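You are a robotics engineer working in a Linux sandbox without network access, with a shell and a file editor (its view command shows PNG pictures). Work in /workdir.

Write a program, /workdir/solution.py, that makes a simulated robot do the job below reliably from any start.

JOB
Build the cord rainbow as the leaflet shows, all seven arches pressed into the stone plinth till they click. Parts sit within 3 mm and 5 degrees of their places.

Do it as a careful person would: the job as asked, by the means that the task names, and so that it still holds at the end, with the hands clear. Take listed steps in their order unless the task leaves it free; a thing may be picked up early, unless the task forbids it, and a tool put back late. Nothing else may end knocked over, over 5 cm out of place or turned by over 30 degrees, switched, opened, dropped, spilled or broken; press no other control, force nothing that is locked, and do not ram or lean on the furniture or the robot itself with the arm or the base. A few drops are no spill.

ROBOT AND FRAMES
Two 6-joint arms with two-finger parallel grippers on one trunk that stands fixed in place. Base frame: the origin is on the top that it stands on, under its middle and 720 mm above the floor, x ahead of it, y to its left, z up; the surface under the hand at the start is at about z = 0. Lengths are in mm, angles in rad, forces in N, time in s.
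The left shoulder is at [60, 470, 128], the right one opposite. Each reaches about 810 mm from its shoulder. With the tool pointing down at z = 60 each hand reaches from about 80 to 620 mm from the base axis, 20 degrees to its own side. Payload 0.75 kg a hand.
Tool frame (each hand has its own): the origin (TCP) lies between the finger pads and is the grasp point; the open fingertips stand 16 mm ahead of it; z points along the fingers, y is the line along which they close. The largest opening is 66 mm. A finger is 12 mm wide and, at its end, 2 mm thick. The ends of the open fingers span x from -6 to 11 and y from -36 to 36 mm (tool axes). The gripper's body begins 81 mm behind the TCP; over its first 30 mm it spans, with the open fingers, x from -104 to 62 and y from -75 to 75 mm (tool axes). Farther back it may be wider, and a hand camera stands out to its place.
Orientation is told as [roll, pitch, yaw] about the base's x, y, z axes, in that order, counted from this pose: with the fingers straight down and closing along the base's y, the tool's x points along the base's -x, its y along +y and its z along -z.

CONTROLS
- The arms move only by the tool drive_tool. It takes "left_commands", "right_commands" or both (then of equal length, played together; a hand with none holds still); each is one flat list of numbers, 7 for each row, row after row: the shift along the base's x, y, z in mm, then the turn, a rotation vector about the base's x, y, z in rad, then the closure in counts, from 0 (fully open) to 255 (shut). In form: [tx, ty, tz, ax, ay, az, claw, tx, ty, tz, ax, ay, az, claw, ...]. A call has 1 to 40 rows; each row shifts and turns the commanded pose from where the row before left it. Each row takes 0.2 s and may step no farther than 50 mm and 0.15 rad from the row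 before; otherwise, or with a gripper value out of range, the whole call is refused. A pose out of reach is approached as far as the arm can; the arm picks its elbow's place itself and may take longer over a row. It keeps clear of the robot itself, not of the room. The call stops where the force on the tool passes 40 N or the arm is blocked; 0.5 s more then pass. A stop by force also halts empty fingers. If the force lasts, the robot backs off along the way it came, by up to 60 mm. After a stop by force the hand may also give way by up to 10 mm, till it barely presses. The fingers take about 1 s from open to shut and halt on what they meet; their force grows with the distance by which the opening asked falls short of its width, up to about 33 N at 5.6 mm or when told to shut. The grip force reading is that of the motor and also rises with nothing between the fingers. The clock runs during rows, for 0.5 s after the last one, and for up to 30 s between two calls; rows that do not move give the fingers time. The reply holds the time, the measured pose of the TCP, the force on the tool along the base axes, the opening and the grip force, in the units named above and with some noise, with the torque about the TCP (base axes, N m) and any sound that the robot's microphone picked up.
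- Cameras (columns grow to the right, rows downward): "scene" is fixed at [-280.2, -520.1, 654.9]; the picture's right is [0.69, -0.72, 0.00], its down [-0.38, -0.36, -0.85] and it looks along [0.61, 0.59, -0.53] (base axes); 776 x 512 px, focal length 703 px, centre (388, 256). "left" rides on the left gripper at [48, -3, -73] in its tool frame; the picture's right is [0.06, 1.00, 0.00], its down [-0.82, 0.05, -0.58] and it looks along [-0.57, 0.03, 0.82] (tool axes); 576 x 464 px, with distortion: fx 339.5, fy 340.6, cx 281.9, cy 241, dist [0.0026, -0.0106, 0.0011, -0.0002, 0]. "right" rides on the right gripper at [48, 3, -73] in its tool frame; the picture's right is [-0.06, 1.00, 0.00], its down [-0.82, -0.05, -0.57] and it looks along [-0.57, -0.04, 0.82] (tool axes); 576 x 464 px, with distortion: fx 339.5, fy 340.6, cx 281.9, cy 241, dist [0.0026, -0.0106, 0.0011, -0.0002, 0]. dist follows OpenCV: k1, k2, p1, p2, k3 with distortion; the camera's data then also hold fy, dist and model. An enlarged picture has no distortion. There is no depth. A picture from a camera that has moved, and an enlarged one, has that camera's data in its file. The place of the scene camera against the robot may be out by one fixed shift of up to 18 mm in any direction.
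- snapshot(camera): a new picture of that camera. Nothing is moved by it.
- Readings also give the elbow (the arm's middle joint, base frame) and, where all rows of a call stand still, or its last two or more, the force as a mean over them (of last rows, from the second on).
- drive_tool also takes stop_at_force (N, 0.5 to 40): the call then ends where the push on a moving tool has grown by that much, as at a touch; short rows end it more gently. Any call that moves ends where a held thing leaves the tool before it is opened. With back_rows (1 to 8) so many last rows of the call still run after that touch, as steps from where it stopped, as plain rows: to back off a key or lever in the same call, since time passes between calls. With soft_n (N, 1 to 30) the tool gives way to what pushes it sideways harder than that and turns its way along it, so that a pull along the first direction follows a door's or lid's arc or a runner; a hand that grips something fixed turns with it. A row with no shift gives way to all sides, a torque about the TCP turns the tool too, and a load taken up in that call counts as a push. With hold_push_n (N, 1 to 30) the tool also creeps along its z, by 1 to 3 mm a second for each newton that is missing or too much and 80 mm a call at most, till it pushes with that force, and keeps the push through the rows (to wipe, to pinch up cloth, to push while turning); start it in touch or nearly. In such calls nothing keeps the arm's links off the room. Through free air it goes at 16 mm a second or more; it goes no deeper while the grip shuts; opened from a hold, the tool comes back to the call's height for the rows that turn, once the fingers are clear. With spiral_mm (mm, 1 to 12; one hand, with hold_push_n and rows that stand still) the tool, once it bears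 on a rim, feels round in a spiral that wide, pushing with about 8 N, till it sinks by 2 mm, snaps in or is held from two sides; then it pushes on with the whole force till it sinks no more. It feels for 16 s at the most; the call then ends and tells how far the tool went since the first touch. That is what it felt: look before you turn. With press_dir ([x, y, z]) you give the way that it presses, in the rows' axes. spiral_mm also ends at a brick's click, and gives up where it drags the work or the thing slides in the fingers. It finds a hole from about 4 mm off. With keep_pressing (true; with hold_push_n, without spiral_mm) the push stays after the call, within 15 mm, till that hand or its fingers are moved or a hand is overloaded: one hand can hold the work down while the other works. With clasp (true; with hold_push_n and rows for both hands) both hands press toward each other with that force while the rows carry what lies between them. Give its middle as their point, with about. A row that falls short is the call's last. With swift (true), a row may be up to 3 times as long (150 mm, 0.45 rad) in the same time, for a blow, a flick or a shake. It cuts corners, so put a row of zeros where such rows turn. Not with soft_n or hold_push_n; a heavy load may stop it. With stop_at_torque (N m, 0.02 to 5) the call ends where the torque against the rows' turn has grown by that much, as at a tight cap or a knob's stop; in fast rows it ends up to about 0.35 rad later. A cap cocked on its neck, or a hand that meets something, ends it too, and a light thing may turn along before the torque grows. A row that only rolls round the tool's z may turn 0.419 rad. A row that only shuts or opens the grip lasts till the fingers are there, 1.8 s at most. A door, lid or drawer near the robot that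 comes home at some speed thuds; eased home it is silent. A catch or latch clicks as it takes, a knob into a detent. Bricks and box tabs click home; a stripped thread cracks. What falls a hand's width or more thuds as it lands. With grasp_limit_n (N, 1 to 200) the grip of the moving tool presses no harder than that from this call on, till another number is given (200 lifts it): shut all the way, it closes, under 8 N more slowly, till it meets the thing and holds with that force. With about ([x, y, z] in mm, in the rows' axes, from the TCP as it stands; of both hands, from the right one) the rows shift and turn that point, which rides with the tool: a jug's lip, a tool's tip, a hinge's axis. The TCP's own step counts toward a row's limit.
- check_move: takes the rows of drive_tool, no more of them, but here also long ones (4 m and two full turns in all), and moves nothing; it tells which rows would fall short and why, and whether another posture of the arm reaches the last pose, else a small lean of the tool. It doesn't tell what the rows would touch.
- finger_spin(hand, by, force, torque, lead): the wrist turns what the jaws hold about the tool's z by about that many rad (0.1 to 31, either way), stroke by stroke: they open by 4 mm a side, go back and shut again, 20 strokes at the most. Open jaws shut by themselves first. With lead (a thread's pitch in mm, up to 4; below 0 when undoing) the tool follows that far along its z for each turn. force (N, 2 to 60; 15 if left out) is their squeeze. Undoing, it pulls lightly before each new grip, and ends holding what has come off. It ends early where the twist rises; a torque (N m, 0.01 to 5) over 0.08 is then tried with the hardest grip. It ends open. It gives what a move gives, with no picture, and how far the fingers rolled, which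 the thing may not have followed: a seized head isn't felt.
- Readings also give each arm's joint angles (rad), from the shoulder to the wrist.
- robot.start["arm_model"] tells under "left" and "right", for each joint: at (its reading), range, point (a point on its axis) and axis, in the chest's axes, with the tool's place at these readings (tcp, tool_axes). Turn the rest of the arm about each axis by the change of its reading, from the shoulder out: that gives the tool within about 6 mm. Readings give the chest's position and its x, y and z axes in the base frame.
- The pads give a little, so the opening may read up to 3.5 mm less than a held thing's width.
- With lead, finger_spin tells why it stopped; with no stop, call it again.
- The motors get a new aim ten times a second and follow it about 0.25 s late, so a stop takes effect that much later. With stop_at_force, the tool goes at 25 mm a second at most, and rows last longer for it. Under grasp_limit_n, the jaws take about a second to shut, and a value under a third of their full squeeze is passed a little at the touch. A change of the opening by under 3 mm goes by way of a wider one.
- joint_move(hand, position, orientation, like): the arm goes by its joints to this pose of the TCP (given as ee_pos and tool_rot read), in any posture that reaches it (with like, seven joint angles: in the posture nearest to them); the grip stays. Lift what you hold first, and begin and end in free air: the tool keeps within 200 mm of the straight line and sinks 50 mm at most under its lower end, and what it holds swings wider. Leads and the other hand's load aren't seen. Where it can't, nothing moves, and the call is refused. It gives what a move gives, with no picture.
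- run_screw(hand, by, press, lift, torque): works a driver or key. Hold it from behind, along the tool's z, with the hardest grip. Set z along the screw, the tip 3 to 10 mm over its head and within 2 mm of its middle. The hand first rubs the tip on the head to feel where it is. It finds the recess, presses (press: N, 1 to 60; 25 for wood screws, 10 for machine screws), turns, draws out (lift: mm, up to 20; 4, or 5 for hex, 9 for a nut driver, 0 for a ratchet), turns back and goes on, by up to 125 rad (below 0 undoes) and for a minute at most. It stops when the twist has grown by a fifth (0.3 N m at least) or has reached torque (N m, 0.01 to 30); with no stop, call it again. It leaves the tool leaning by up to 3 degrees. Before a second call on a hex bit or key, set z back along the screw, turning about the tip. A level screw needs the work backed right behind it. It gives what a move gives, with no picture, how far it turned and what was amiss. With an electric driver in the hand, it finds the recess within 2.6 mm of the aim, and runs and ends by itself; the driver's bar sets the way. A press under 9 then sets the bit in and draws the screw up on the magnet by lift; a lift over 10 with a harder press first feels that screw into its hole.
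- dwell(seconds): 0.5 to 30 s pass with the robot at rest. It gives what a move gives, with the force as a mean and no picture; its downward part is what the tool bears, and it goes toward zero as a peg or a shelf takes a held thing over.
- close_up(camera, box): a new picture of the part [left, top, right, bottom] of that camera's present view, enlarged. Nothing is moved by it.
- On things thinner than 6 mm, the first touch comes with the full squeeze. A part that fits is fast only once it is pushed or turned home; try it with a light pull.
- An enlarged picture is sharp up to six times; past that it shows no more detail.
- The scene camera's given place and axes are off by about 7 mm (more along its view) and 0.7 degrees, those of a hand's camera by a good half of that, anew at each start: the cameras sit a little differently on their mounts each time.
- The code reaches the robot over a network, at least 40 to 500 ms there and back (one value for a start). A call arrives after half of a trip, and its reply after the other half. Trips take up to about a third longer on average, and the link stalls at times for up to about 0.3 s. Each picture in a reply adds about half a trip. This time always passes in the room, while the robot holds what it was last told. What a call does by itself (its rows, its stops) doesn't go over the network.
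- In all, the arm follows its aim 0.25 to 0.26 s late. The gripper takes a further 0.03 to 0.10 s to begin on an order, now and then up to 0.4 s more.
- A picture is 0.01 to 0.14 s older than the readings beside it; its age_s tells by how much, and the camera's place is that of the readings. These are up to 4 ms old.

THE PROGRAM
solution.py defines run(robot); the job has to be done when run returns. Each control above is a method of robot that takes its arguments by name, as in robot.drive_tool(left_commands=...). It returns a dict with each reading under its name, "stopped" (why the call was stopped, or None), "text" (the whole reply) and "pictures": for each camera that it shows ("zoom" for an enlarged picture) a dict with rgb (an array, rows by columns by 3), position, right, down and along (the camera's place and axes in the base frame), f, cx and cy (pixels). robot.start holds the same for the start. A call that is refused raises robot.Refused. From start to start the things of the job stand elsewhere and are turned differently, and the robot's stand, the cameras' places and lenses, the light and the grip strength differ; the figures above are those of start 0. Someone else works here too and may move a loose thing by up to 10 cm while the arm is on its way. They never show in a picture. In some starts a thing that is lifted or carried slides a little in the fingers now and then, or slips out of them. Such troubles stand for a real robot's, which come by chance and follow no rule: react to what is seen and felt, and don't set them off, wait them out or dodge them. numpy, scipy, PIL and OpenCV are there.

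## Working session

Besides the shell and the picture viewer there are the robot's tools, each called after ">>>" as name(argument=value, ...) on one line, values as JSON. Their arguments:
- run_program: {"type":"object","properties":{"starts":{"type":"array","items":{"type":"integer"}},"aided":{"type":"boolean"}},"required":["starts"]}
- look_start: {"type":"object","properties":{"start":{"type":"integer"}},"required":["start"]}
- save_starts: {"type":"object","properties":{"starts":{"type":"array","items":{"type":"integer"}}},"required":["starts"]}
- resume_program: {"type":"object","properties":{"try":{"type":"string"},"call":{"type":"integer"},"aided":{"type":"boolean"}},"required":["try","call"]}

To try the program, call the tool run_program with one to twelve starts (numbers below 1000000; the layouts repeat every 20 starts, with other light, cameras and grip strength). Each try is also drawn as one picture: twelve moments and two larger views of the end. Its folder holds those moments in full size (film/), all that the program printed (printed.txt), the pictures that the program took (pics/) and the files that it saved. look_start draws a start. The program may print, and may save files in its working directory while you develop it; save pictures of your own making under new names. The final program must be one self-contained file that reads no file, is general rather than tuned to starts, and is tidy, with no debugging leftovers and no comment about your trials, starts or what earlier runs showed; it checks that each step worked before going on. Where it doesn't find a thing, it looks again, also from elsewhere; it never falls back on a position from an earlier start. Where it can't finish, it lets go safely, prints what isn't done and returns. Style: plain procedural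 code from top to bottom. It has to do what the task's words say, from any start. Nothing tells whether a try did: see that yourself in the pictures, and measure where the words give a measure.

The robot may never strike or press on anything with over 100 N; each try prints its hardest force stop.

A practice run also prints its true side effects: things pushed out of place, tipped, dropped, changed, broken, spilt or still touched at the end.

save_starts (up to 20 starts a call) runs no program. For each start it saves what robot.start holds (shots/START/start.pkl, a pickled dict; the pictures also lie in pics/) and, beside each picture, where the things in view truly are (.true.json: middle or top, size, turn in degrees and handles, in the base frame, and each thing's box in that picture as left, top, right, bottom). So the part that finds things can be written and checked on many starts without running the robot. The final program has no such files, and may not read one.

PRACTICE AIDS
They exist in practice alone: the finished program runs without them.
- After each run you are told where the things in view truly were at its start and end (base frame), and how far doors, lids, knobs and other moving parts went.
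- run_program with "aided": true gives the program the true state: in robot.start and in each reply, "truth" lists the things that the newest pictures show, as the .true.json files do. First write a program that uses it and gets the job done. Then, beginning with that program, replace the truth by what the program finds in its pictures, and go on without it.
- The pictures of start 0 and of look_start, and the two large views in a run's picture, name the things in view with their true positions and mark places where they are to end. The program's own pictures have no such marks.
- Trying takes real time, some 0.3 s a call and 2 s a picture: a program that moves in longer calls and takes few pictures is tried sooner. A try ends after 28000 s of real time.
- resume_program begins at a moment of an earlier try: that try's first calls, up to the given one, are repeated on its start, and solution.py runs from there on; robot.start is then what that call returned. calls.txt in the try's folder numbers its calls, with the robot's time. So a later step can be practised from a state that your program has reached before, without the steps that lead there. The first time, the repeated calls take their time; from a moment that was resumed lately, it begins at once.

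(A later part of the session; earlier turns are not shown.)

>>> run_program(starts=[42,50,43,45,48,53], aided=true)

```text
start 42: the program ran to its end; ended at 925 s after 441 calls; force stops 0; side effects: none; picture: runs/018_start42/film.png
truly, at the start (base frame, mm): stone plinth middle [226.0, 30.0, 17.0], turned -36.0 degrees; purple cord arch middle [268.0, 270.0, 43.0], turned 23.0 degrees; blue cord arch middle [305.0, -325.0, 50.0], turned -29.0 degrees; teal cord arch middle [285.0, 229.0, 57.0], turned 23.0 degrees; green cord arch middle [326.0, -286.0, 64.0], turned -29.0 degrees; yellow cord arch middle [233.0, 350.0, 71.0], turned 23.0 degrees; orange cord arch middle [347.0, -248.0, 78.0], turned -29.0 degrees; red cord arch middle [250.0, 310.0, 85.0], turned 23.0 degrees; arch rack middle [259.0, 290.0, 11.0], turned -67.0 degrees; arch rack middle [326.0, -286.0, 11.0], turned -119.0 degrees; small fringe tier middle [410.0, -500.0, 18.0], turned -159.0 degrees; spacer bead middle [320.0, -565.0, 8.0], turned 90.0 degrees; tree leaflet middle [629.0, -540.0, 133.0], turned -90.0 degrees; large fringe tier middle [440.0, -630.0, 22.0], turned 127.0 degrees; spacer bead middle [320.0, -650.0, 8.0], turned 90.0 degrees
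truly, at the end (base frame, mm): stone plinth middle [226.0, 30.0, 17.0], turned -36.0 degrees; purple cord arch middle [226.0, 30.0, 55.0], turned 143.0 degrees; blue cord arch middle [226.0, 30.0, 62.0], turned 143.0 degrees; teal cord arch middle [226.0, 30.0, 69.0], turned -36.0 degrees; green cord arch middle [226.0, 30.0, 76.0], turned -37.0 degrees; yellow cord arch middle [226.0, 30.0, 83.0], turned 143.0 degrees; orange cord arch middle [226.0, 30.0, 90.0], turned 143.0 degrees; red cord arch middle [226.0, 30.0, 97.0], turned -36.0 degrees; spacer bead middle [260.0, -530.0, 8.0], turned 90.0 degrees; arch rack middle [259.0, 290.0, 11.0], turned -67.0 degrees; spacer bead middle [320.0, -565.0, 8.0], turned 90.0 degrees; arch rack middle [326.0, -286.0, 11.0], turned -119.0 degrees; small fringe tier middle [410.0, -500.0, 18.0], turned -159.0 degrees; spacer bead middle [255.0, -610.0, 8.0], turned 90.0 degrees; spacer bead middle [320.0, -650.0, 8.0], turned 90.0 degrees; large fringe tier middle [440.0, -630.0, 22.0], turned 127.0 degrees
343s T: the green arch slipped out.
402s T: the green arch slipped out.
605s T: the yellow arch slipped out.
END t=925 calls=441 cpu=47 seated=7

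start 50: the program ran to its end; ended at 845 s after 443 calls; force stops 0; side effects: none; picture: runs/018_start50/film.png
truly, at the start (base frame, mm): stone plinth middle [328.0, 199.0, 17.0], turned 8.0 degrees; purple cord arch middle [368.0, 462.0, 43.0], turned -18.0 degrees; blue cord arch middle [247.0, -102.0, 50.0], turned -12.0 degrees; teal cord arch middle [354.0, 420.0, 57.0], turned -18.0 degrees; green cord arch middle [257.0, -59.0, 64.0], turned -12.0 degrees; yellow cord arch middle [396.0, 546.0, 71.0], turned -18.0 degrees; orange cord arch middle [266.0, -16.0, 78.0], turned -12.0 degrees; red cord arch middle [382.0, 504.0, 85.0], turned -18.0 degrees; arch rack middle [257.0, -59.0, 11.0], turned -102.0 degrees; rainbow leaflet middle [634.0, 200.0, 133.0], turned -90.0 degrees; small fringe tier middle [410.0, -300.0, 18.0], turned -159.0 degrees; spacer bead middle [260.0, -330.0, 8.0], turned 90.0 degrees; arch rack middle [375.0, 483.0, 11.0], turned -108.0 degrees; spacer bead middle [320.0, -365.0, 8.0], turned 90.0 degrees; spacer bead middle [255.0, -410.0, 8.0], turned 90.0 degrees
truly, at the end (base frame, mm): stone plinth middle [328.0, 199.0, 17.0], turned 8.0 degrees; purple cord arch middle [328.0, 199.0, 55.0], turned 7.0 degrees; blue cord arch middle [328.0, 199.0, 62.0], turned -173.0 degrees; teal cord arch middle [328.0, 199.0, 69.0], turned 7.0 degrees; green cord arch middle [328.0, 199.0, 76.0], turned -172.0 degrees; yellow cord arch middle [328.0, 199.0, 83.0], turned 8.0 degrees; orange cord arch middle [328.0, 199.0, 90.0], turned 8.0 degrees; red cord arch middle [328.0, 199.0, 97.0], turned 7.0 degrees; spacer bead middle [255.0, -410.0, 8.0], turned 90.0 degrees; spacer bead middle [320.0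, -450.0, 8.0], turned 90.0 degrees; spacer bead middle [320.0, -365.0, 8.0], turned 90.0 degrees; spacer bead middle [260.0, -330.0, 8.0], turned 90.0 degrees; arch rack middle [373.0, 480.0, 11.0], turned -109.0 degrees; tree stand middle [325.0, -600.0, 23.0], turned -90.0 degrees; large fringe tier middle [440.0, -430.0, 22.0], turned 127.0 degrees; small fringe tier middle [410.0, -300.0, 18.0], turned -159.0 degrees
176s T: the blue arch slipped out.
462s T: the green arch slipped out.
END t=845 calls=443 cpu=40 seated=7

start 43: the program ran to its end; ended at 982 s after 502 calls; force stops 1, the hardest at 40 N; side effects: none; picture: runs/018_start43/film.png
truly, at the start (base frame, mm): stone plinth middle [233.0, 10.0, 17.0], turned 105.0 degrees; purple cord arch middle [286.0, 262.0, 43.0], turned -23.0 degrees; blue cord arch middle [235.0, -280.0, 50.0], turned 14.0 degrees; teal cord arch middle [268.0, 221.0, 57.0], turned -23.0 degrees; green cord arch middle [224.0, -238.0, 64.0], turned 14.0 degrees; yellow cord arch middle [320.0, 343.0, 71.0], turned -23.0 degrees; orange cord arch middle [213.0, -195.0, 78.0], turned 14.0 degrees; red cord arch middle [303.0, 302.0, 85.0], turned -23.0 degrees; small fringe tier middle [360.0, -500.0, 18.0], turned -159.0 degrees; tree leaflet middle [579.0, -540.0, 133.0], turned -90.0 degrees; large fringe tier middle [390.0, -630.0, 22.0], turned 127.0 degrees; arch rack middle [294.0, 282.0, 11.0], turned -113.0 degrees; spacer bead middle [270.0, -650.0, 8.0], turned 90.0 degrees; arch rack middle [224.0, -238.0, 11.0], turned -76.0 degrees; rainbow leaflet middle [535.0, -88.0, 133.0], turned -87.0 degrees
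truly, at the end (base frame, mm): stone plinth middle [233.0, 10.0, 17.0], turned 104.0 degrees; purple cord arch middle [233.0, 10.0, 55.0], turned -76.0 degrees; blue cord arch middle [233.0, 10.0, 62.0], turned 104.0 degrees; teal cord arch middle [233.0, 10.0, 69.0], turned -76.0 degrees; green cord arch middle [233.0, 10.0, 77.0], turned 105.0 degrees; yellow cord arch middle [233.0, 10.0, 84.0], turned -76.0 degrees; orange cord arch middle [233.0, 10.0, 90.0], turned -75.0 degrees; red cord arch middle [233.0, 10.0, 97.0], turned -76.0 degrees; spacer bead middle [210.0, -530.0, 8.0], turned 90.0 degrees; small fringe tier middle [360.0, -500.0, 18.0], turned -159.0 degrees; spacer bead middle [270.0, -565.0, 8.0], turned 90.0 degrees; arch rack middle [294.0, 282.0, 11.0], turned -113.0 degrees; spacer bead middle [205.0, -610.0, 8.0], turned 90.0 degrees; arch rack middle [224.0, -238.0, 11.0], turned -76.0 degrees; spacer bead middle [270.0, -650.0, 8.0], turned 90.0 degrees; large fringe tier middle [390.0, -630.0, 22.0], turned 127.0 degrees
183s T: the blue arch slipped out.
412s T: the teal arch slipped out.
673s T: the orange arch slipped out.
738s T: stopped in row 1 (right hand): the force on the tool passed its limit at 40 N (the readings are from after the stop); the comma
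753s T: the orange arch is not where it was.
END t=982 calls=502 cpu=49 seated=7

start 45: the program ran to its end; ended at 919 s after 408 calls; force stops 0; side effects: none; picture: runs/018_start45/film.png
truly, at the start (base frame, mm): stone plinth middle [199.0, -7.0, 17.0], turned -57.0 degrees; purple cord arch middle [162.0, 223.0, 43.0], turned 5.0 degrees; blue cord arch middle [224.0, -302.0, 50.0], turned -25.0 degrees; teal cord arch middle [166.0, 179.0, 57.0], turned 5.0 degrees; green cord arch middle [243.0, -262.0, 64.0], turned -25.0 degrees; yellow cord arch middle [155.0, 311.0, 71.0], turned 5.0 degrees; orange cord arch middle [261.0, -222.0, 78.0], turned -25.0 degrees; red cord arch middle [158.0, 267.0, 85.0], turned 5.0 degrees; arch rack middle [243.0, -262.0, 11.0], turned -115.0 degrees; small fringe tier middle [310.0, -500.0, 18.0], turned -159.0 degrees; tree leaflet middle [529.0, -540.0, 133.0], turned -90.0 degrees; spacer bead middle [220.0, -565.0, 8.0], turned 90.0 degrees; spacer bead middle [160.0, -530.0, 8.0], turned 90.0 degrees; large fringe tier middle [340.0, -630.0, 22.0], turned 127.0 degrees; spacer bead middle [155.0, -610.0, 8.0], turned 90.0 degrees; rainbow leaflet middle [495.0, -66.0, 133.0], turned -92.0 degrees
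truly, at the end (base frame, mm): stone plinth middle [199.0, -7.0, 17.0], turned -57.0 degrees; purple cord arch middle [199.0, -7.0, 55.0], turned -57.0 degrees; blue cord arch middle [199.0, -7.0, 62.0], turned 123.0 degrees; teal cord arch middle [199.0, -7.0, 69.0], turned 123.0 degrees; green cord arch middle [199.0, -7.0, 76.0], turned -57.0 degrees; yellow cord arch middle [199.0, -7.0, 83.0], turned -57.0 degrees; orange cord arch middle [199.0, -7.0, 90.0], turned 123.0 degrees; red cord arch middle [199.0, -7.0, 97.0], turned -57.0 degrees; small fringe tier middle [310.0, -500.0, 18.0], turned -159.0 degrees; spacer bead middle [160.0, -530.0, 8.0], turned 90.0 degrees; spacer bead middle [220.0, -565.0, 8.0], turned 90.0 degrees; arch rack middle [243.0, -262.0, 11.0], turned -115.0 degrees; arch rack middle [160.0, 246.0, 11.0], turned -85.0 degrees; spacer bead middle [155.0, -610.0, 8.0], turned 90.0 degrees; large fringe tier middle [340.0, -630.0, 22.0], turned 127.0 degrees; tree leaflet middle [529.0, -540.0, 133.0], turned -90.0 degrees
277s T: the teal arch slipped out.
514s T: the green arch slipped out.
END t=919 calls=408 cpu=42 seated=7

start 48: the program ran to its end; ended at 935 s after 414 calls; force stops 0; side effects: none; picture: runs/018_start48/film.png
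truly, at the start (base frame, mm): stone plinth middle [264.0, 157.0, 17.0], turned -150.0 degrees; purple cord arch middle [340.0, 400.0, 43.0], turned 13.0 degrees; blue cord arch middle [366.0, -112.0, 50.0], turned 29.0 degrees; teal cord arch middle [349.0, 357.0, 57.0], turned 13.0 degrees; green cord arch middle [345.0, -73.0, 64.0], turned 29.0 degrees; yellow cord arch middle [320.0, 486.0, 71.0], turned 13.0 degrees; orange cord arch middle [323.0, -35.0, 78.0], turned 29.0 degrees; red cord arch middle [330.0, 443.0, 85.0], turned 13.0 degrees; arch rack middle [345.0, -73.0, 11.0], turned -61.0 degrees; rainbow leaflet middle [629.0, 110.0, 133.0], turned -90.0 degrees; arch rack middle [335.0, 421.0, 11.0], turned -77.0 degrees; small fringe tier middle [410.0, -350.0, 18.0], turned -159.0 degrees; spacer bead middle [260.0, -380.0, 8.0], turned 90.0 degrees; spacer bead middle [320.0, -415.0, 8.0], turned 90.0 degrees
truly, at the end (base frame, mm): stone plinth middle [264.0, 158.0, 17.0], turned -150.0 degrees; purple cord arch middle [264.0, 158.0, 55.0], turned 30.0 degrees; blue cord arch middle [264.0, 158.0, 62.0], turned 31.0 degrees; teal cord arch middle [264.0, 158.0, 69.0], turned 30.0 degrees; green cord arch middle [264.0, 158.0, 76.0], turned 30.0 degrees; yellow cord arch middle [264.0, 158.0, 83.0], turned 30.0 degrees; orange cord arch middle [264.0, 158.0, 90.0], turned 30.0 degrees; red cord arch middle [264.0, 158.0, 97.0], turned 30.0 degrees; spacer bead middle [255.0, -460.0, 8.0], turned 90.0 degrees; spacer bead middle [260.0, -380.0, 8.0], turned 90.0 degrees; arch rack middle [335.0, 421.0, 11.0], turned -77.0 degrees; spacer bead middle [320.0, -415.0, 8.0], turned 90.0 degrees; spacer bead middle [320.0, -500.0, 8.0], turned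 90.0 degrees; small fringe tier middle [410.0, -350.0, 18.0], turned -159.0 degrees; large fringe tier middle [440.0, -480.0, 22.0], turned 127.0 degrees; tree stand middle [325.0, -650.0, 23.0], turned -90.0 degrees
332s T: the green arch slipped out.
725s T: the red arch slipped out.
END t=935 calls=414 cpu=44 seated=7

start 53: the program ran to its end; ended at 802 s after 408 calls; force stops 0; side effects: none; picture: runs/018_start53/film.png
truly, at the start (base frame, mm): stone plinth middle [255.0, 83.0, 17.0], turned -170.0 degrees; purple cord arch middle [317.0, 306.0, 43.0], turned -10.0 degrees; blue cord arch middle [243.0, -119.0, 50.0], turned 4.0 degrees; teal cord arch middle [309.0, 263.0, 57.0], turned -10.0 degrees; green cord arch middle [240.0, -75.0, 64.0], turned 4.0 degrees; yellow cord arch middle [333.0, 393.0, 71.0], turned -10.0 degrees; orange cord arch middle [238.0, -31.0, 78.0], turned 4.0 degrees; red cord arch middle [325.0, 349.0, 85.0], turned -10.0 degrees; arch rack middle [240.0, -75.0, 11.0], turned -86.0 degrees; rainbow leaflet middle [527.0, -14.0, 133.0], turned -82.0 degrees; arch rack middle [321.0, 328.0, 11.0], turned -100.0 degrees; small fringe tier middle [360.0, -450.0, 18.0], turned -159.0 degrees; tree leaflet middle [579.0, -490.0, 133.0], turned -90.0 degrees
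truly, at the end (base frame, mm): stone plinth middle [255.0, 83.0, 17.0], turned -170.0 degrees; purple cord arch middle [255.0, 83.0, 55.0], turned 10.0 degrees; blue cord arch middle [255.0, 83.0, 62.0], turned 10.0 degrees; teal cord arch middle [255.0, 83.0, 69.0], turned 10.0 degrees; green cord arch middle [255.0, 83.0, 76.0], turned 10.0 degrees; yellow cord arch middle [255.0, 83.0, 83.0], turned 10.0 degrees; orange cord arch middle [255.0, 83.0, 90.0], turned 10.0 degrees; red cord arch middle [255.0, 83.0, 97.0], turned 10.0 degrees; spacer bead middle [210.0, -480.0, 8.0], turned 90.0 degrees; spacer bead middle [270.0, -515.0, 8.0], turned 90.0 degrees; small fringe tier middle [360.0, -450.0, 18.0], turned -159.0 degrees; arch rack middle [321.0, 328.0, 11.0], turned -100.0 degrees; spacer bead middle [205.0, -560.0, 8.0], turned 90.0 degrees; spacer bead middle [270.0, -600.0, 8.0], turned 90.0 degrees; large fringe tier middle [390.0, -580.0, 22.0], turned 127.0 degrees; tree leaflet middle [579.0, -490.0, 133.0], turned -90.0 degrees
180s T: the blue arch slipped out.
438s T: the green arch slipped out.
END t=802 calls=408 cpu=41 seated=7
```

```bash
cd /workdir/runs/018_start43; ls; ls * | head -60; L=$(find . -name log.txt); grep -n "FORCED\|PRINT\|TEXT\|STOPPED\|TRUTH\|height_over\|press_home\|BAD" $L | cut -c1-220
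```

```text
bad_107_1.pkl
bad_107_1.png
bad_134_2.pkl
bad_134_2.png
bad_358_3.pkl
bad_358_3.png
bad_383_4.pkl
bad_383_4.png
bad_385_5.pkl
bad_385_5.png
calls.txt
film
film.png
lag.pkl
log.txt
lying_107.pkl
lying_134.pkl
lying_217.pkl
lying_358.pkl
lying_394.pkl
lying_423.pkl
pics
printed.txt
solution.py
bad_107_1.pkl
bad_107_1.png
bad_134_2.pkl
bad_134_2.png
bad_358_3.pkl
bad_358_3.png
bad_383_4.pkl
bad_383_4.png
bad_385_5.pkl
bad_385_5.png
calls.txt
film.png
lag.pkl
log.txt
lying_107.pkl
lying_134.pkl
lying_217.pkl
lying_358.pkl
lying_394.pkl
lying_423.pkl
printed.txt
solution.py

film:
00_0s.png
01_55s.png
02_85s.png
03_129s.png
04_163s.png
05_238s.png
06_301s.png
07_419s.png
08_527s.png
09_724s.png
10_852s.png
11_982s.png

pics:
000_left.json
000_left.png
000_right.json
000_right.png
000_scene.json
000_scene.png
007_left.json
007_left.png
011_right.json
011_right.png
015_left.json
015_left.png
017_left.json
017_left.png
020_left.json
020_left.png
022_left.json
022_left.png
027_right.json
027_right.png
030_right.json
030_right.png
2:   0.8 #1 TRUTH tree leaflet [ 579. -540.  133.  -90.    0.]
3:   0.8 #1 TRUTH rainbow leaflet [535. -88. 133. -87.   0.]
108: 138.0 #72 TEXT heard: snap
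114: 141.2 #74 > height_over_seat right 0
116: 141.2 #75 < height_over_seat -0.3190336882761642
147: 179.8 #96 FORCED DROP 1 [ 327.8 -237.2  236.2]
148: 182.8 #97 TEXT heard: thud
149: 182.8 #97 PRINT Going on after a trouble: the blue arch slipped out.
164: 211.0 #107 track r  BAD ['arch'] arch:2/2/2 legs 1/1,0/0 sur0 dtips [0. 0. 0. 0. 0. 0.]
208: 264.6 #134 track l  BAD ['arch'] arch:2/2/2 legs 2/2,0/0 sur1 dtips [0. 0. 0. 0. 0. 0.] held [34.4 25.1 11.7] [-0.5  2.7  0.3]
263: 356.1 #175 TEXT heard: snap
269: 359.2 #177 > height_over_seat right 1
271: 359.2 #178 < height_over_seat 0.9476084321651967
314: 410.0 #204 TEXT stopped in row 3 (left hand): the held thing left the tool; the commanded pose is now the measured one
315: 410.0 #204 STOPPED stopped in row 3 (left hand): the held thing left the tool; the commanded pose is now the measured one {'left': ([239.9, 4.2, 145.8], [0.0, 3.0, 0.0]), 'right': ([374.3, -112.9, 269.0], [-11.2, -6
318: 411.6 #206 PRINT Going on after a trouble: the teal arch slipped out.
351: 463.9 #227 TEXT heard: snap
356: 465.9 #228 TEXT heard: pop
382: 487.4 #243 TEXT heard: snap
388: 490.6 #245 > height_over_seat right 2
390: 490.6 #246 < height_over_seat 0.24075926732236042
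445: 556.7 #282 TEXT heard: snap
451: 560.8 #284 > height_over_seat left 3
453: 560.8 #285 < height_over_seat 0.864803071038196
507: 623.1 #320 TEXT heard: snap
513: 626.3 #322 > height_over_seat right 4
515: 626.3 #323 < height_over_seat 0.31322665082934975
548: 671.1 #346 FORCED DROP 5 [282.3  -9.8 271.8]
549: 673.1 #347 PRINT Going on after a trouble: the orange arch slipped out.
564: 700.6 #358 track r  BAD ['arch'] arch:0/0/0 legs 0/0,0/0 sur0 dtips [0. 0. 0. 0. 0. 0.]
585: 730.3 #371 TRUTH CHANGE stone plinth [233.  10.  17. 105.   0.] -> [236.  11.  22. 105.   8.]
586: 730.3 #371 TRUTH CHANGE purple cord arch [233.  10.  55. -76.   0.] -> [241.  13.  60. -76.   8.]
587: 730.3 #371 TRUTH CHANGE blue cord arch [233.  10.  62. 104.   0.] -> [242.  13.  67. 104.   8.]
588: 730.3 #371 TRUTH CHANGE teal cord arch [233.  10.  69. -75.   0.] -> [243.  13.  73. -75.   8.]
589: 730.3 #371 TRUTH CHANGE green cord arch [233.  11.  76. 104.   0.] -> [244.  13.  80. 105.   8.]
590: 730.3 #371 TRUTH CHANGE yellow cord arch [233.  10.  83. -76.   0.] -> [245.  14.  87. -76.   8.]
591: 730.3 #371 TRUTH CHANGE orange cord arch [276.   2.  65.  98.  24.] -> [286.   4.  69.  98.  16.]
594: 733.1 #373 TRUTH CHANGE stone plinth [236.  11.  22. 105.   8.] -> [235.  11.  20. 105.   5.]
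595: 733.1 #373 TRUTH CHANGE purple cord arch [241.  13.  60. -76.   8.] -> [238.  12.  58. -76.   5.]
596: 733.1 #373 TRUTH CHANGE blue cord arch [242.  13.  67. 104.   8.] -> [239.  12.  65. 104.   5.]
597: 733.1 #373 TRUTH CHANGE teal cord arch [243.  13.  73. -75.   8.] -> [240.  12.  72. -75.   5.]
598: 733.1 #373 TRUTH CHANGE green cord arch [244.  13.  80. 105.   8.] -> [240.  12.  79. 104.   5.]
599: 733.1 #373 TRUTH CHANGE yellow cord arch [245.  14.  87. -76.   8.] -> [241.  13.  86. -76.   5.]
600: 733.1 #373 TRUTH CHANGE orange cord arch [286.   4.  69.  98.  16.] -> [282.   3.  67.  98.  19.]
604: 736.4 #376 TEXT heard: pop, pop
605: 736.4 #376 STOPPED stopped in row 1 (right hand): the force on the tool passed its limit at 40 N (the readings are from after the stop); the commanded pose is now the measured one {'left': ([243.1, 447.3, 335.0], [-
606: 736.4 #376 TRUTH CHANGE stone plinth [235.  11.  20. 105.   5.] -> [234.  11.  17. 105.   0.]
607: 736.4 #376 TRUTH CHANGE purple cord arch [238.  12.  58. -76.   5.] -> [234.  11.  55. -76.   0.]
608: 736.4 #376 TRUTH CHANGE blue cord arch [239.  12.  65. 104.   5.] -> [234.  11.  62. 104.   0.]
609: 736.4 #376 TRUTH CHANGE teal cord arch [240.  12.  72. -75.   5.] -> [234.  11.  69. -75.   1.]
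610: 736.4 #376 TRUTH CHANGE green cord arch [240.  12.  79. 104.   5.] -> [239.  12.  77. 105.   6.]
611: 736.4 #376 TRUTH CHANGE yellow cord arch [241.  13.  86. -76.   5.] -> [234.  11.  83. -76.   0.]
612: 736.4 #376 TRUTH CHANGE orange cord arch [282.   3.  67.  98.  19.] -> [329.  14.  24. 110.  74.]
614: 737.2 #377 TEXT heard: snap
616: 738.0 #378 PRINT Going on after a trouble: stopped in row 1 (right hand): the force on the tool passed its limit at 40 N (the readings are from after the stop); the commanded pose is now the measured one.
619: 741.8 #380 TEXT heard: pop, pop
620: 741.8 #380 TRUTH CHANGE green cord arch [239.  12.  77. 105.   6.] -> [233.  10.  77. 105.   0.]
621: 741.8 #380 TRUTH CHANGE yellow cord arch [234.  11.  83. -76.   0.] -> [227.   8.  83. -76.   6.]
622: 741.8 #380 TRUTH CHANGE orange cord arch [329.  14.  24. 110.  74.] -> [332.  18.  22. 108.  74.]
627: 745.1 #381 TRUTH CHANGE yellow cord arch [227.   8.  83. -76.   6.] -> [233.  10.  84. -76.   0.]
630: 749.6 #383 track r  BAD ['arch'] arch:0/0/84 legs 0/6,0/6 sur0 dtips [0. 0. 0. 0. 0. 0.]
632: 753.0 #385 track r  BAD ['arch'] arch:0/0/71 legs 0/6,0/0 sur0 dtips [0. 0. 0. 0. 0. 0.]
633: 753.0 #385 PRINT Going on after a trouble: the orange arch is not where it was.
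746: 911.4 #460 TEXT heard: snap
752: 914.6 #462 > height_over_seat right 5
754: 914.6 #463 < height_over_seat -0.2493341897783239
807: 970.5 #497 TEXT heard: snap
813: 973.7 #499 > height_over_seat right 6
815: 973.7 #500 < height_over_seat 0.028392444445842102
```

```bash
cd /workdir/runs/018_start43; sed -n 545,660p log.txt | grep -v "TRUTH CHANGE" | cut -c1-230; ls pics | grep png | tr '\n' ' ' | tail -c 900
```

```text
 660.8 #343 open l 66 -> 64.9 0.0 shifted [0.  0.2 0. ]
 666.7 #344 go l [385.8 316.8 303.8] err [0.1 1.5 1.5] 0.8deg w 64.9
 666.7 #345 track l  ok plinth:81/82/84 4:50/50/51 sur10
 671.1 #346 FORCED DROP 5 [282.3  -9.8 271.8]
 673.1 #347 PRINT Going on after a trouble: the orange arch slipped out.
 673.1 #347 > pick 5
 673.1 #347 > search_table 5
 678.8 #348 go l [244.1 434.7 334.5] err [-5.9  2.3  4.5] 1.7deg w 64.9
 680.8 #349 open r 66 -> 65.7 0.1 shifted [0.  0.1 0.1]
 682.6 #350 go r [ 265.7 -114.2  326. ] err [ 1.   1.1 -1.8] 0.5deg w 65.7
 687.6 #352 go r [128.6   9.2 221.6] err [ 0.7  0.1 -3.6] 0.6deg w 65.7
 692.1 #354 go r [ 247.6 -432.8  332.8] err [-2.4 -0.4  2.8] 1.2deg w 65.7
 695.8 #355 go l [248.7 230.7 288. ] err [-0.4  2.4  1.6] 0.6deg w 64.9
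 700.6 #357 go l [387.9  96.1 268.3] err [-1.   1.2  1.4] 0.5deg w 64.9
 700.6 #358 > spot_arches
 700.6 #358 < spot_arches missing [6] {6: [302, 298]}
 700.6 #358 > locate 5
 700.6 #358 search_anyhow [ 99.  25.  98. 100.] [276.5  -4.1  65.4] tilt 24 truth [276.   2.  65.  98.  25.]
 700.6 #358 track r  ok arch:72/72/72 legs 6/6,6/6 sur1 dtips [ 0.1 -0.7 -0.6  0.1 -1.  -2.6]
 700.6 #358 track r  BAD ['arch'] arch:0/0/0 legs 0/0,0/0 sur0 dtips [0. 0. 0. 0. 0. 0.]
 700.6 #358 track l  ok arch:77/78/82 legs 6/6,6/6 sur7 dtips [ 0.4 -0.4 -0.   0.5  0.7  2.3]
 700.6 #358 track l  ok arch:93/93/93 legs 6/6,6/6 sur10 dtips [ 1.   0.4 -0.3  1.   0.3  0.3]
 700.6 #358 < locate True
 700.6 #358 > plan_grasp 5
 700.6 #358 < plan_grasp 210.4 right at [-0.1  4.4 10. ] z [ 28.  -42.3 -86.2]
 708.4 #359 go l [244.4 433.6 335.6] err [-5.6  1.2  5.6] 1.7deg w 64.9
 715.1 #360 go r [ 345.1 -159.3  251. ] err [ 0.5 -1.6 -0.5] 0.5deg w 65.7
 715.1 #361 track r  ok arch:86/86/86 legs 6/6,6/6 sur2 dtips [ 0.5  0.7  1.7  0.3 -1.1  0. ]
 715.1 #361 > plan_grasp 5
 715.1 #361 < plan_grasp 182.9 right at [ 2.   3.6 10.1] z [  9.8 -34.2 -93.5]
 715.1 #361 > grasp right
 717.5 #362 open r 22.0 -> 22.2 0.0 shifted [-0.6 -1.8  0.4]
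 721.8 #363 go r [201.  -16.8 174.8] err [0.5 0.1 0.9] 0.5deg w 22.2
 721.8 #364 track r  ok near arch:0/0/0 sur0 dtips [0. 0. 0. 0. 0. 0.]
 724.0 #365 straight r 42.3 err [-2.5 -0.2  0.5] 0.6deg  F [-1.6, 0.8, 8.0] w 22.2
 725.2 #366 straight r 2.5 err [-2.1  0.   0.5] 0.2deg  F [-4.7, -16.2, 1.5] w 22.3
 726.4 #367 straight r 2.2 err [-2.1  0.   0.4] 0.2deg  F [-4.9, -6.7, 7.7] w 22.2
 727.6 #368 straight r 2.1 err [-1.9  0.1  0.4] 0.2deg  F [-5.8, -3.6, 8.6] w 22.2
 728.8 #369 straight r 2.0 err [-1.7  0.2  0.5] 0.1deg  F [-6.2, -7.9, 7.7] w 22.3
 728.8 #370 track r  ok near arch:0/0/0 sur0 dtips [0. 0. 0. 0. 0. 0.]
 730.3 #371 straight r 19.5 err [ 2.8  0.5 16.9] 2.1deg  F [-7.8, -13.3, 16.9] w 20.9
 731.7 #372 straight r 17.2 err [ 2.9  0.6 16.6] 2.0deg  F [-6.0, -10.9, 24.0] w 20.2
 733.1 #373 straight r 16.9 err [-0.7  1.2  6. ] 0.8deg  F [-8.0, -19.9, 23.4] w 22.7
 734.3 #374 straight r 6.2 err [-0.7  1.2  6. ] 0.8deg  F [-9.5, -18.2, 24.4] w 22.7
 735.5 #375 straight r 6.2 err [-0.2  1.4  6. ] 0.7deg  F [-10.4, -17.4, 27.6] w 22.6
 736.4 #376 TEXT heard: pop, pop
 736.4 #376 STOPPED stopped in row 1 (right hand): the force on the tool passed its limit at 40 N (the readings are from after the stop); the commanded pose is now the measured one {'left': ([243.1, 447.3, 335.0], [-0.9, -0.2, 0.0
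 736.4 #376 > anchor right
 737.2 #377 TEXT heard: snap
 737.2 #377 > anchor left
 738.0 #378 PRINT Going on after a trouble: stopped in row 1 (right hand): the force on the tool passed its limit at 40 N (the readings are from after the stop); the commanded pose is now the measured one.
 739.6 #379 open r 22.0 -> 22.1 0.1 shifted [-0.1 -1.6 -0.1]
 739.6 #379 > back_off right
 741.8 #380 TEXT heard: pop, pop
 741.8 #380 straight r 55.0 err [  4.3  -0.7 -27.2] 3.3deg  F [3.8, 3.7, -6.2] w 22.5
 741.8 #380 > pick 5
 741.8 #380 > plan_grasp 5
 741.8 #380 < plan_grasp 182.9 right at [ 2.   3.6 10.1] z [  9.8 -34.2 -93.5]
 745.1 #381 open r 66 -> 65.2 0.0 shifted [-0.1 -1.4  0.4]
 749.6 #382 go r [339.8 -77.1 230. ] err [  4.4   4.2 -25.6] 3.0deg w 65.2
 749.6 #383 track r  BAD ['arch'] arch:0/0/84 legs 0/6,0/6 sur0 dtips [0. 0. 0. 0. 0. 0.]
 753.0 #384 go r [364.   14.3 186.9] err [  4.9   2.3 -37.2] 3.8deg w 65.2
 753.0 #385 track r  BAD ['arch'] arch:0/0/71 legs 0/6,0/0 sur0 dtips [0. 0. 0. 0. 0. 0.]
 753.0 #385 PRINT Going on after a trouble: the orange arch is not where it was.
 753.0 #385 > pick 5
 753.0 #385 > search_table 5
 755.2 #386 go r [360.9 -51.7 280.7] err [  7.3   6.1 -27.3] 3.1deg w 65.2
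 763.8 #388 go r [ 81.8 -11.7 285.1] err [  1.5   9.2 -25.5] 3.2deg w 65.2
 768.3 #390 go r [ 256.5 -429.4  321.9] err [ 6.5  3.  -8.1] 2.0deg w 65.2
 772.7 #391 go l [308.8 204.9 302.7] err [-1.1  0.7  0.8] 0.5deg w 64.9
 775.3 #393 go l [193.7 172.4 230.2] err [-1.3  1.8  6.3] 1.1deg w 64.9
 775.3 #394 > spot_arches
 775.3 #394 < spot_arches missing [6] {6: [302, 298]}
 775.3 #394 > locate 5
 775.3 #394 search_anyhow [100.  41.  99.  99.] [332.8  13.   23.4] tilt 73 truth [332.  18.  22. 108.  74.]
 775.3 #394 track r  ok arch:93/93/93 legs 6/6,6/6 sur0 dtips [ 0.4 -0.4 -1.4  0.3  0.1  1.2]
 775.3 #394 track r  ok arch:17/17/17 legs 6/6,0/0 sur0 dtips [ 0.   0.2  0.2  0.  -0.1  0. ]
 775.3 #394 track l  ok arch:89/89/89 legs 2/2,6/6 sur3 dtips [ 0.6 -0.6  0.6  0.6  0.8 -0.3]
 775.3 #394 track l  ok arch:93/93/93 legs 6/6,6/6 sur13 dtips [ 0.6  1.5 -1.4  0.5  1.7 -1.7]
 775.3 #394 < locate True
 775.3 #394 > plan_grasp 5
 775.3 #394 < plan_grasp inf None 
 775.3 #394 > plan_grasp 5
 775.3 #394 < plan_grasp 1.2 right at [-84.3  -7.8 -47.2] z [ 43.8  86.6 -24. ]
 780.6 #395 go l [244.1 432.6 334. ] err [-5.9  0.2  4. ] 2.0deg w 64.9
 783.8 #396 go r [ 303.9 -107.2  205. ] err [  4.9   4.2 -25.4] 3.3deg w 65.2
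 783.8 #397 track r  ok arch:93/93/93 legs 6/6,6/6 sur0 dtips [ 0.8 -0.4 -1.   0.8 -0.4  0.2]
 783.8 #397 > plan_grasp 5
 783.8 #397 < plan_grasp inf None 
 783.8 #397 > plan_grasp 5
 783.8 #397 < plan_grasp 1.2 right at [-84.3  -7.8 -47.2] z [ 43.8  86.6 -24. ]
t.png 269_right.png 271_zoom.png 273_zoom.png 274_left.png 276_zoom.png 284_zoom.png 288_right.png 293_right.png 297_right.png 306_left.png 308_zoom.png 310_zoom.png 311_right.png 316_zoom.png 326_zoom.png 329_left.png 333_left.png 336_left.png 348_right.png 350_zoom.png 352_zoom.png 353_left.png 355_zoom.png 366_zoom.png 369_right.png 374_right.png 377_right.png 389_left.png 395_right.png 398_right.png 401_left.png 403_left.png 406_right.png 409_right.png 416_right.png 429_right.png 431_right.png 433_right.png 436_right.png 439_left.png 441_left.png 444_right.png 450_right.png 454_right.png 465_left.png 467_left.png 469_left.png 471_left.png 476_left.png 478_left.png 481_left.png 483_left.png 494_right.png 496_zoom.png 499_zoom.png 500_left.png 502_zoom.png 513_zoom.png 517_left.png 521_left.png 524_left.png 532_right.png 534_zoom.png 536_zoom.png 537_left.png 542_zoom.png 551_zoom.png 
```

```bash
cd /workdir/runs/018_start43; sed -n 300,386p log.txt | cut -c1-230; cd ../018_start42;  grep -n "FORCED\|PRINT\|TEXT\|STOPPED\|TRUTH\|height_over\|press_home\|BAD" log.txt | cut -c1-200
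```

```text
 396.3 #196 track r  ok plinth:140/141/141 1:21/21/21 arch:45/45/45 legs 6/6,6/6 sur7 dtips [ 0.9 -0.2 -4.5  0.9  0.4 -3. ] held [ 3.  -0.9 11.4] [-0.7 -0.8  0.4]
 396.3 #196 < check_held True
 403.3 #197 go r [ 372.9 -121.9  262.6] err [ 2.1 -0.8 -1.9] 0.6deg w 65.9
 403.3 #197 > check_held left 2
 403.3 #198 track r  ok plinth:141/141/141 1:19/19/19 arch:44/44/44 legs 6/6,6/6 sur5 dtips [ 2.8 -2.2 -2.   2.7 -1.5 -0.2] held [ 3.9 -0.1 12.1] [-1.2 -1.8  0.8]
 403.3 #198 < check_held True
 403.3 #199 track l  ok near arch:12/12/12 sur0 dtips [ 0.  0. -0.  0.  0. -0.] held [ 3.9 -0.3 12.2] [-1.2 -1.8  0.8]
 405.0 #200 straight l 0.9 err [-0.8 -0.4 -6.3] 0.9deg pins [ 1.4  0.4 37.3  1.4  0.7 38.7] F [7.2, -21.5, 5.0] w 10.8
 406.2 #201 straight l 6.3 err [-0.3 -0.6 -0.5] 0.5deg pins [-0.7  0.8 43.8 -0.7  1.3 43.7] F [-0.7, -1.5, -6.0] w 10.8
 408.0 #202 straight l 35.7 err [-0.   0.9  2.4] 0.4deg pins [ 0.4 -0.9 10.6  0.4 -0.9 10.2] F [6.4, -16.3, 3.5] w 10.8
 408.0 #202 > check_held left 2
 408.0 #203 track r  ok plinth:136/136/136 1:12/12/12 arch:40/40/40 legs 6/6,3/3 sur4 dtips [ 0.6 -0.6 -0.2  0.6 -0.6  0.2] held [ 4.1  0.  12. ] [-1.4 -2.   0.7]
 408.0 #203 < check_held True
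 408.0 #203 > lower_pins left 2
 410.0 #204 TEXT stopped in row 3 (left hand): the held thing left the tool; the commanded pose is now the measured one
 410.0 #204 STOPPED stopped in row 3 (left hand): the held thing left the tool; the commanded pose is now the measured one {'left': ([239.9, 4.2, 145.8], [0.0, 3.0, 0.0]), 'right': ([374.3, -112.9, 269.0], [-11.2, -6.4, -7.2])}
 410.0 #204 > anchor left
 410.8 #205 > anchor right
 411.6 #206 PRINT Going on after a trouble: the teal arch slipped out.
 411.6 #206 > pick 2
 411.6 #206 > search_table 2
 418.7 #207 go r [ 246.3 -434.2  336.3] err [-3.7 -1.8  6.3] 2.2deg w 65.9
 421.5 #208 open l 66 -> 65.2 0.1 shifted [ 0.3 -0.1  0.5]
 423.8 #209 go l [172.2  94.5 274. ] err [-0.5 -0.3  2.1] 0.5deg w 65.2
 427.9 #211 go l [370.1  66.1 237.2] err [ 0.3 -1.  -0.3] 0.3deg w 65.2
 435.5 #213 go l [244.6 433.5 335.9] err [-5.4  1.1  5.9] 1.3deg w 65.2
 439.4 #214 go r [ 224.2 -195.2  240.1] err [ 1.6 -0.5  1.8] 0.5deg w 65.9
 442.9 #216 go r [ 79.7 -72.1 250.8] err [0.1 0.3 0. ] 0.2deg w 65.9
 442.9 #217 > spot_arches
 442.9 #217 < spot_arches missing [3, 4, 5, 6] {5: [212, -198], 4: [322, 336], 3: [223, -241], 6: [302, 298]}
 442.9 #217 > locate 2
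 442.9 #217 search_anyhow [90. 99. 85. 99.] [232.2   5.4  70.8] tilt 2 truth [234.  10.  70. -75.   0.]
 442.9 #217 track l  ok arch:29/29/29 legs 0/0,6/6 sur0 dtips [-1.8  0.8  0.7 -1.8 -1.2 -0.9]
 442.9 #217 track l  ok arch:38/38/38 legs 0/0,0/0 sur2 dtips [ 0.4 -1.1 -0.9  0.4  0.3 -1.5]
 442.9 #217 track r  ok arch:28/28/28 legs 6/6,0/0 sur1 dtips [-0.6 -0.5  1.  -0.7 -0.4 -0.4]
 442.9 #217 track r  ok arch:43/43/43 legs 5/5,0/0 sur2 dtips [ 1.5 -0.4 -1.1  1.5 -0.2  0.7]
 442.9 #217 < locate True
 442.9 #217 > plan_grasp 2
 442.9 #217 < plan_grasp 0.3 left at [-3.  -0.   8.5] z [   0.    0. -100.]
 447.8 #218 go r [ 245.2 -433.9  336.8] err [-4.8 -1.5  6.8] 2.1deg w 65.9
 453.3 #219 go l [320.5 154.9 255.7] err [ 0.9 -0.2  0.5] 0.3deg w 65.2
 453.3 #220 track l  ok arch:41/41/41 legs 0/0,6/6 sur0 dtips [-0.4 -0.1 -0.  -0.4  0.2 -0. ]
 453.3 #220 > plan_grasp 2
 453.3 #220 < plan_grasp 0.3 left at [-3.  -0.   8.5] z [   0.    0. -100.]
 453.3 #220 > grasp left
 455.8 #221 open l 22.0 -> 22.1 0.0 shifted [-0.3  0.3 -0.7]
 459.4 #222 go l [234.9   0.4 161.5] err [ 0.5 -1.8 -0.1] 0.5deg w 22.1
 459.4 #223 track l  ok near arch:28/28/28 sur1 dtips [ 0.6 -0.2  0.1  0.6 -0.7  0.1]
 461.0 #224 straight l 22.0 err [ 0.2 -1.3  0.6] 0.4deg  F [5.9, -17.0, 3.1] w 22.1
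 461.0 #225 track l  ok near arch:27/27/27 sur0 dtips [ 0.  -0.1 -0.   0.  -0.  -0. ]
 462.6 #226 straight l 18.7 err [ 0.2 -0.2 -1.1] 0.2deg  F [0.6, -3.1, 4.2] w 22.1
 463.9 #227 TEXT heard: snap
 463.9 #227 open l 0 -> 11.1 33.2 shifted [ 0.  -0.1  2.4]
 463.9 #227 < grasp True
 463.9 #227 > way_out left 2
 463.9 #227 < way_out [ 0. -0.  1.]
 465.9 #228 TEXT heard: pop
 465.9 #228 straight l 20.0 err [ 0.2 -0.8  1.1] 0.4deg pins [-0.7  0.3  6.8 -0.7  1.6  7.5] F [-0.6, 1.4, -6.0] w 11.1
 468.6 #229 straight l 72.0 err [-0.3  0.5  0.8] 0.3deg pins [-0.4  0.4 79.6 -0.4  1.3 80.4] F [-7.0, 20.7, -9.9] w 11.1
 468.6 #229 > insert left 2
 472.3 #230 go r [ 142.9 -207.4  242.6] err [ 0.3 -2.4  9.2] 2.0deg w 65.9
 472.3 #231 track r  ok plinth:142/142/143 1:27/27/27 sur3
 474.0 #232 go l [234.8   3.2 179. ] err [ 0.5 -0.1 -3.6] 0.6deg w 11.1
 474.0 #232 > check_held left 2
 474.0 #233 track r  ok plinth:142/143/143 1:24/24/24 arch:45/45/45 legs 6/6,6/6 sur2 dtips [ 0.1 -0.4 -0.9  0.1 -0.3 -1.1] held [ 3.4 -0.4  5.8] [-0.6  0.2  0. ]
 474.0 #233 < check_held True
 477.9 #234 go r [ 96.8 -24.6 270.5] err [-0.5  0.7 -1. ] 0.2deg w 65.9
 477.9 #234 > check_held left 2
 477.9 #235 track r  ok plinth:146/148/149 1:27/27/27 arch:45/45/47 legs 6/6,6/6 sur4 dtips [-0.2  0.3  0.1 -0.2  0.4 -0.1] held [ 3.4 -0.6  5.9] [-0.6  0.2  0.1]
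 477.9 #235 < check_held True
 477.9 #236 track l  ok near arch:13/13/13 sur0 dtips [-0.  -0.  -0.  -0.   0.  -0.1] held [ 3.4 -0.3  5.9] [-0.5  0.3  0.1]
 480.2 #237 straight l 38.2 err [-0.3  0.2 -1.7] 0.3deg pins [0.5 0.2 6.2 0.5 0.7 6.5] F [0.4, -3.4, 5.4] w 11.1
 480.2 #237 > check_held left 2
 480.2 #238 track r  ok plinth:135/138/141 1:26/26/26 arch:41/41/41 legs 3/3,5/5 sur3 dtips [ 0.1 -0.6  0.3  0.1 -0.6  0.2] held [ 3.6 -0.   5.6] [-0.6  0.3  0.1]
 480.2 #238 < check_held True
 480.2 #238 > lower_pins left 2
 481.8 #239 straight l 3.0 err [ 0.6 -0.4 -0.6] 0.1deg pins [-0.4 -0.4  2.9 -0.4 -0.5  3.1] F [1.3, -2.2, 4.2] w 11.1
 483.0 #240 straight l 1.2 err [ 0.2  0.2 -2. ] 0.3deg pins [ 0.3  0.2 -0.1  0.3 -0.   0.2] F [6.3, -18.3, 2.4] w 11.1
 484.4 #241 straight l 3.1 err [-0.  -0.1  0.7] 0.2deg pins [-0.2  0.4 -2.3 -0.2  0.3 -2.4] F [5.7, -15.3, 1.5] w 11.1
 485.8 #242 straight l 3.7 err [-0.1 -0.2 -1.1] 0.1deg pins [ 0.   0.2 -7.2  0.   0.  -7. ] F [0.7, -0.4, 4.0] w 11.1
 485.8 #242 < lower_pins True
 485.8 #242 > press left
 487.4 #243 TEXT heard: snap
 487.4 #243 straight l 10.9 err [-0.9 -0.3  3.2] 0.2deg pins [ -0.2   0.6 -14.7  -0.2   0.8 -14.8] F [4.0, -9.1, 16.9] w 11.1
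 487.4 #243 > let_go left
 488.8 #244 open l 22.0 -> 22.0 0.1 shifted [-0.7 -0.1  3.5]
 488.8 #244 > back_off left
2:   0.8 #1 TRUTH tree leaflet [ 629. -540.  133.  -90.    0.]
7:   9.4 #5 TRUTH rainbow leaflet [578.  16. 133. -93.   0.]
115: 158.1 #76 TEXT heard: snap
121: 162.2 #78 > height_over_seat right 0
123: 162.2 #79 < height_over_seat -0.14182988384752804
180: 232.8 #117 TEXT heard: snap
186: 236.6 #119 > height_over_seat left 1
188: 236.6 #120 < height_over_seat 0.5679346653716237
239: 298.5 #153 TEXT heard: snap
245: 302.9 #155 > height_over_seat right 2
247: 302.9 #156 < height_over_seat -0.04944320233522603
275: 340.5 #174 FORCED DROP 3 [ 250.1 -319.8  253.4]
276: 342.9 #175 TEXT heard: thud
277: 342.9 #175 TRUTH CHANGE orange cord arch [ 347. -248.   78.  -29.    0.] -> [ 351. -242.   78.  -29.    6.]
278: 342.9 #175 PRINT Going on after a trouble: the green arch slipped out.
317: 400.6 #200 TEXT stopped in row 11 (right hand): the held thing left the tool; the commanded pose is now the measured one
318: 400.6 #200 STOPPED stopped in row 11 (right hand): the held thing left the tool; the commanded pose is now the measured one {'left': ([244.9, 432.6, 334.4], [0.5, 0.5, 1.9]), 'right': ([161.1, -2
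321: 402.3 #202 PRINT Going on after a trouble: the green arch slipped out.
357: 444.0 #222 TRUTH CHANGE green cord arch [ 186. -241.   19.    9.   97.] -> [ 184. -242.   19.    8.   97.]
429: 557.7 #271 TEXT heard: snap
435: 561.4 #273 > height_over_seat right 3
437: 561.4 #274 < height_over_seat 0.316987101375787
464: 602.6 #291 FORCED DROP 4 [270.2 411.6 312.6]
465: 604.7 #292 TEXT heard: thud
466: 604.7 #292 TRUTH CHANGE red cord arch [250. 310.  85.  23.   0.] -> [254. 303.  85.  23.   7.]
467: 604.7 #292 PRINT Going on after a trouble: the yellow arch slipped out.
576: 771.6 #363 TEXT heard: snap
582: 776.2 #365 > height_over_seat left 4
584: 776.2 #366 < height_over_seat 0.266201499953965
640: 846.9 #403 TEXT heard: snap
646: 851.6 #405 > height_over_seat left 5
648: 851.6 #406 < height_over_seat 0.21623083763100226
697: 912.0 #436 TEXT heard: snap
703: 915.3 #438 > height_over_seat right 6
705: 915.3 #439 < height_over_seat 0.9984593288710073
```

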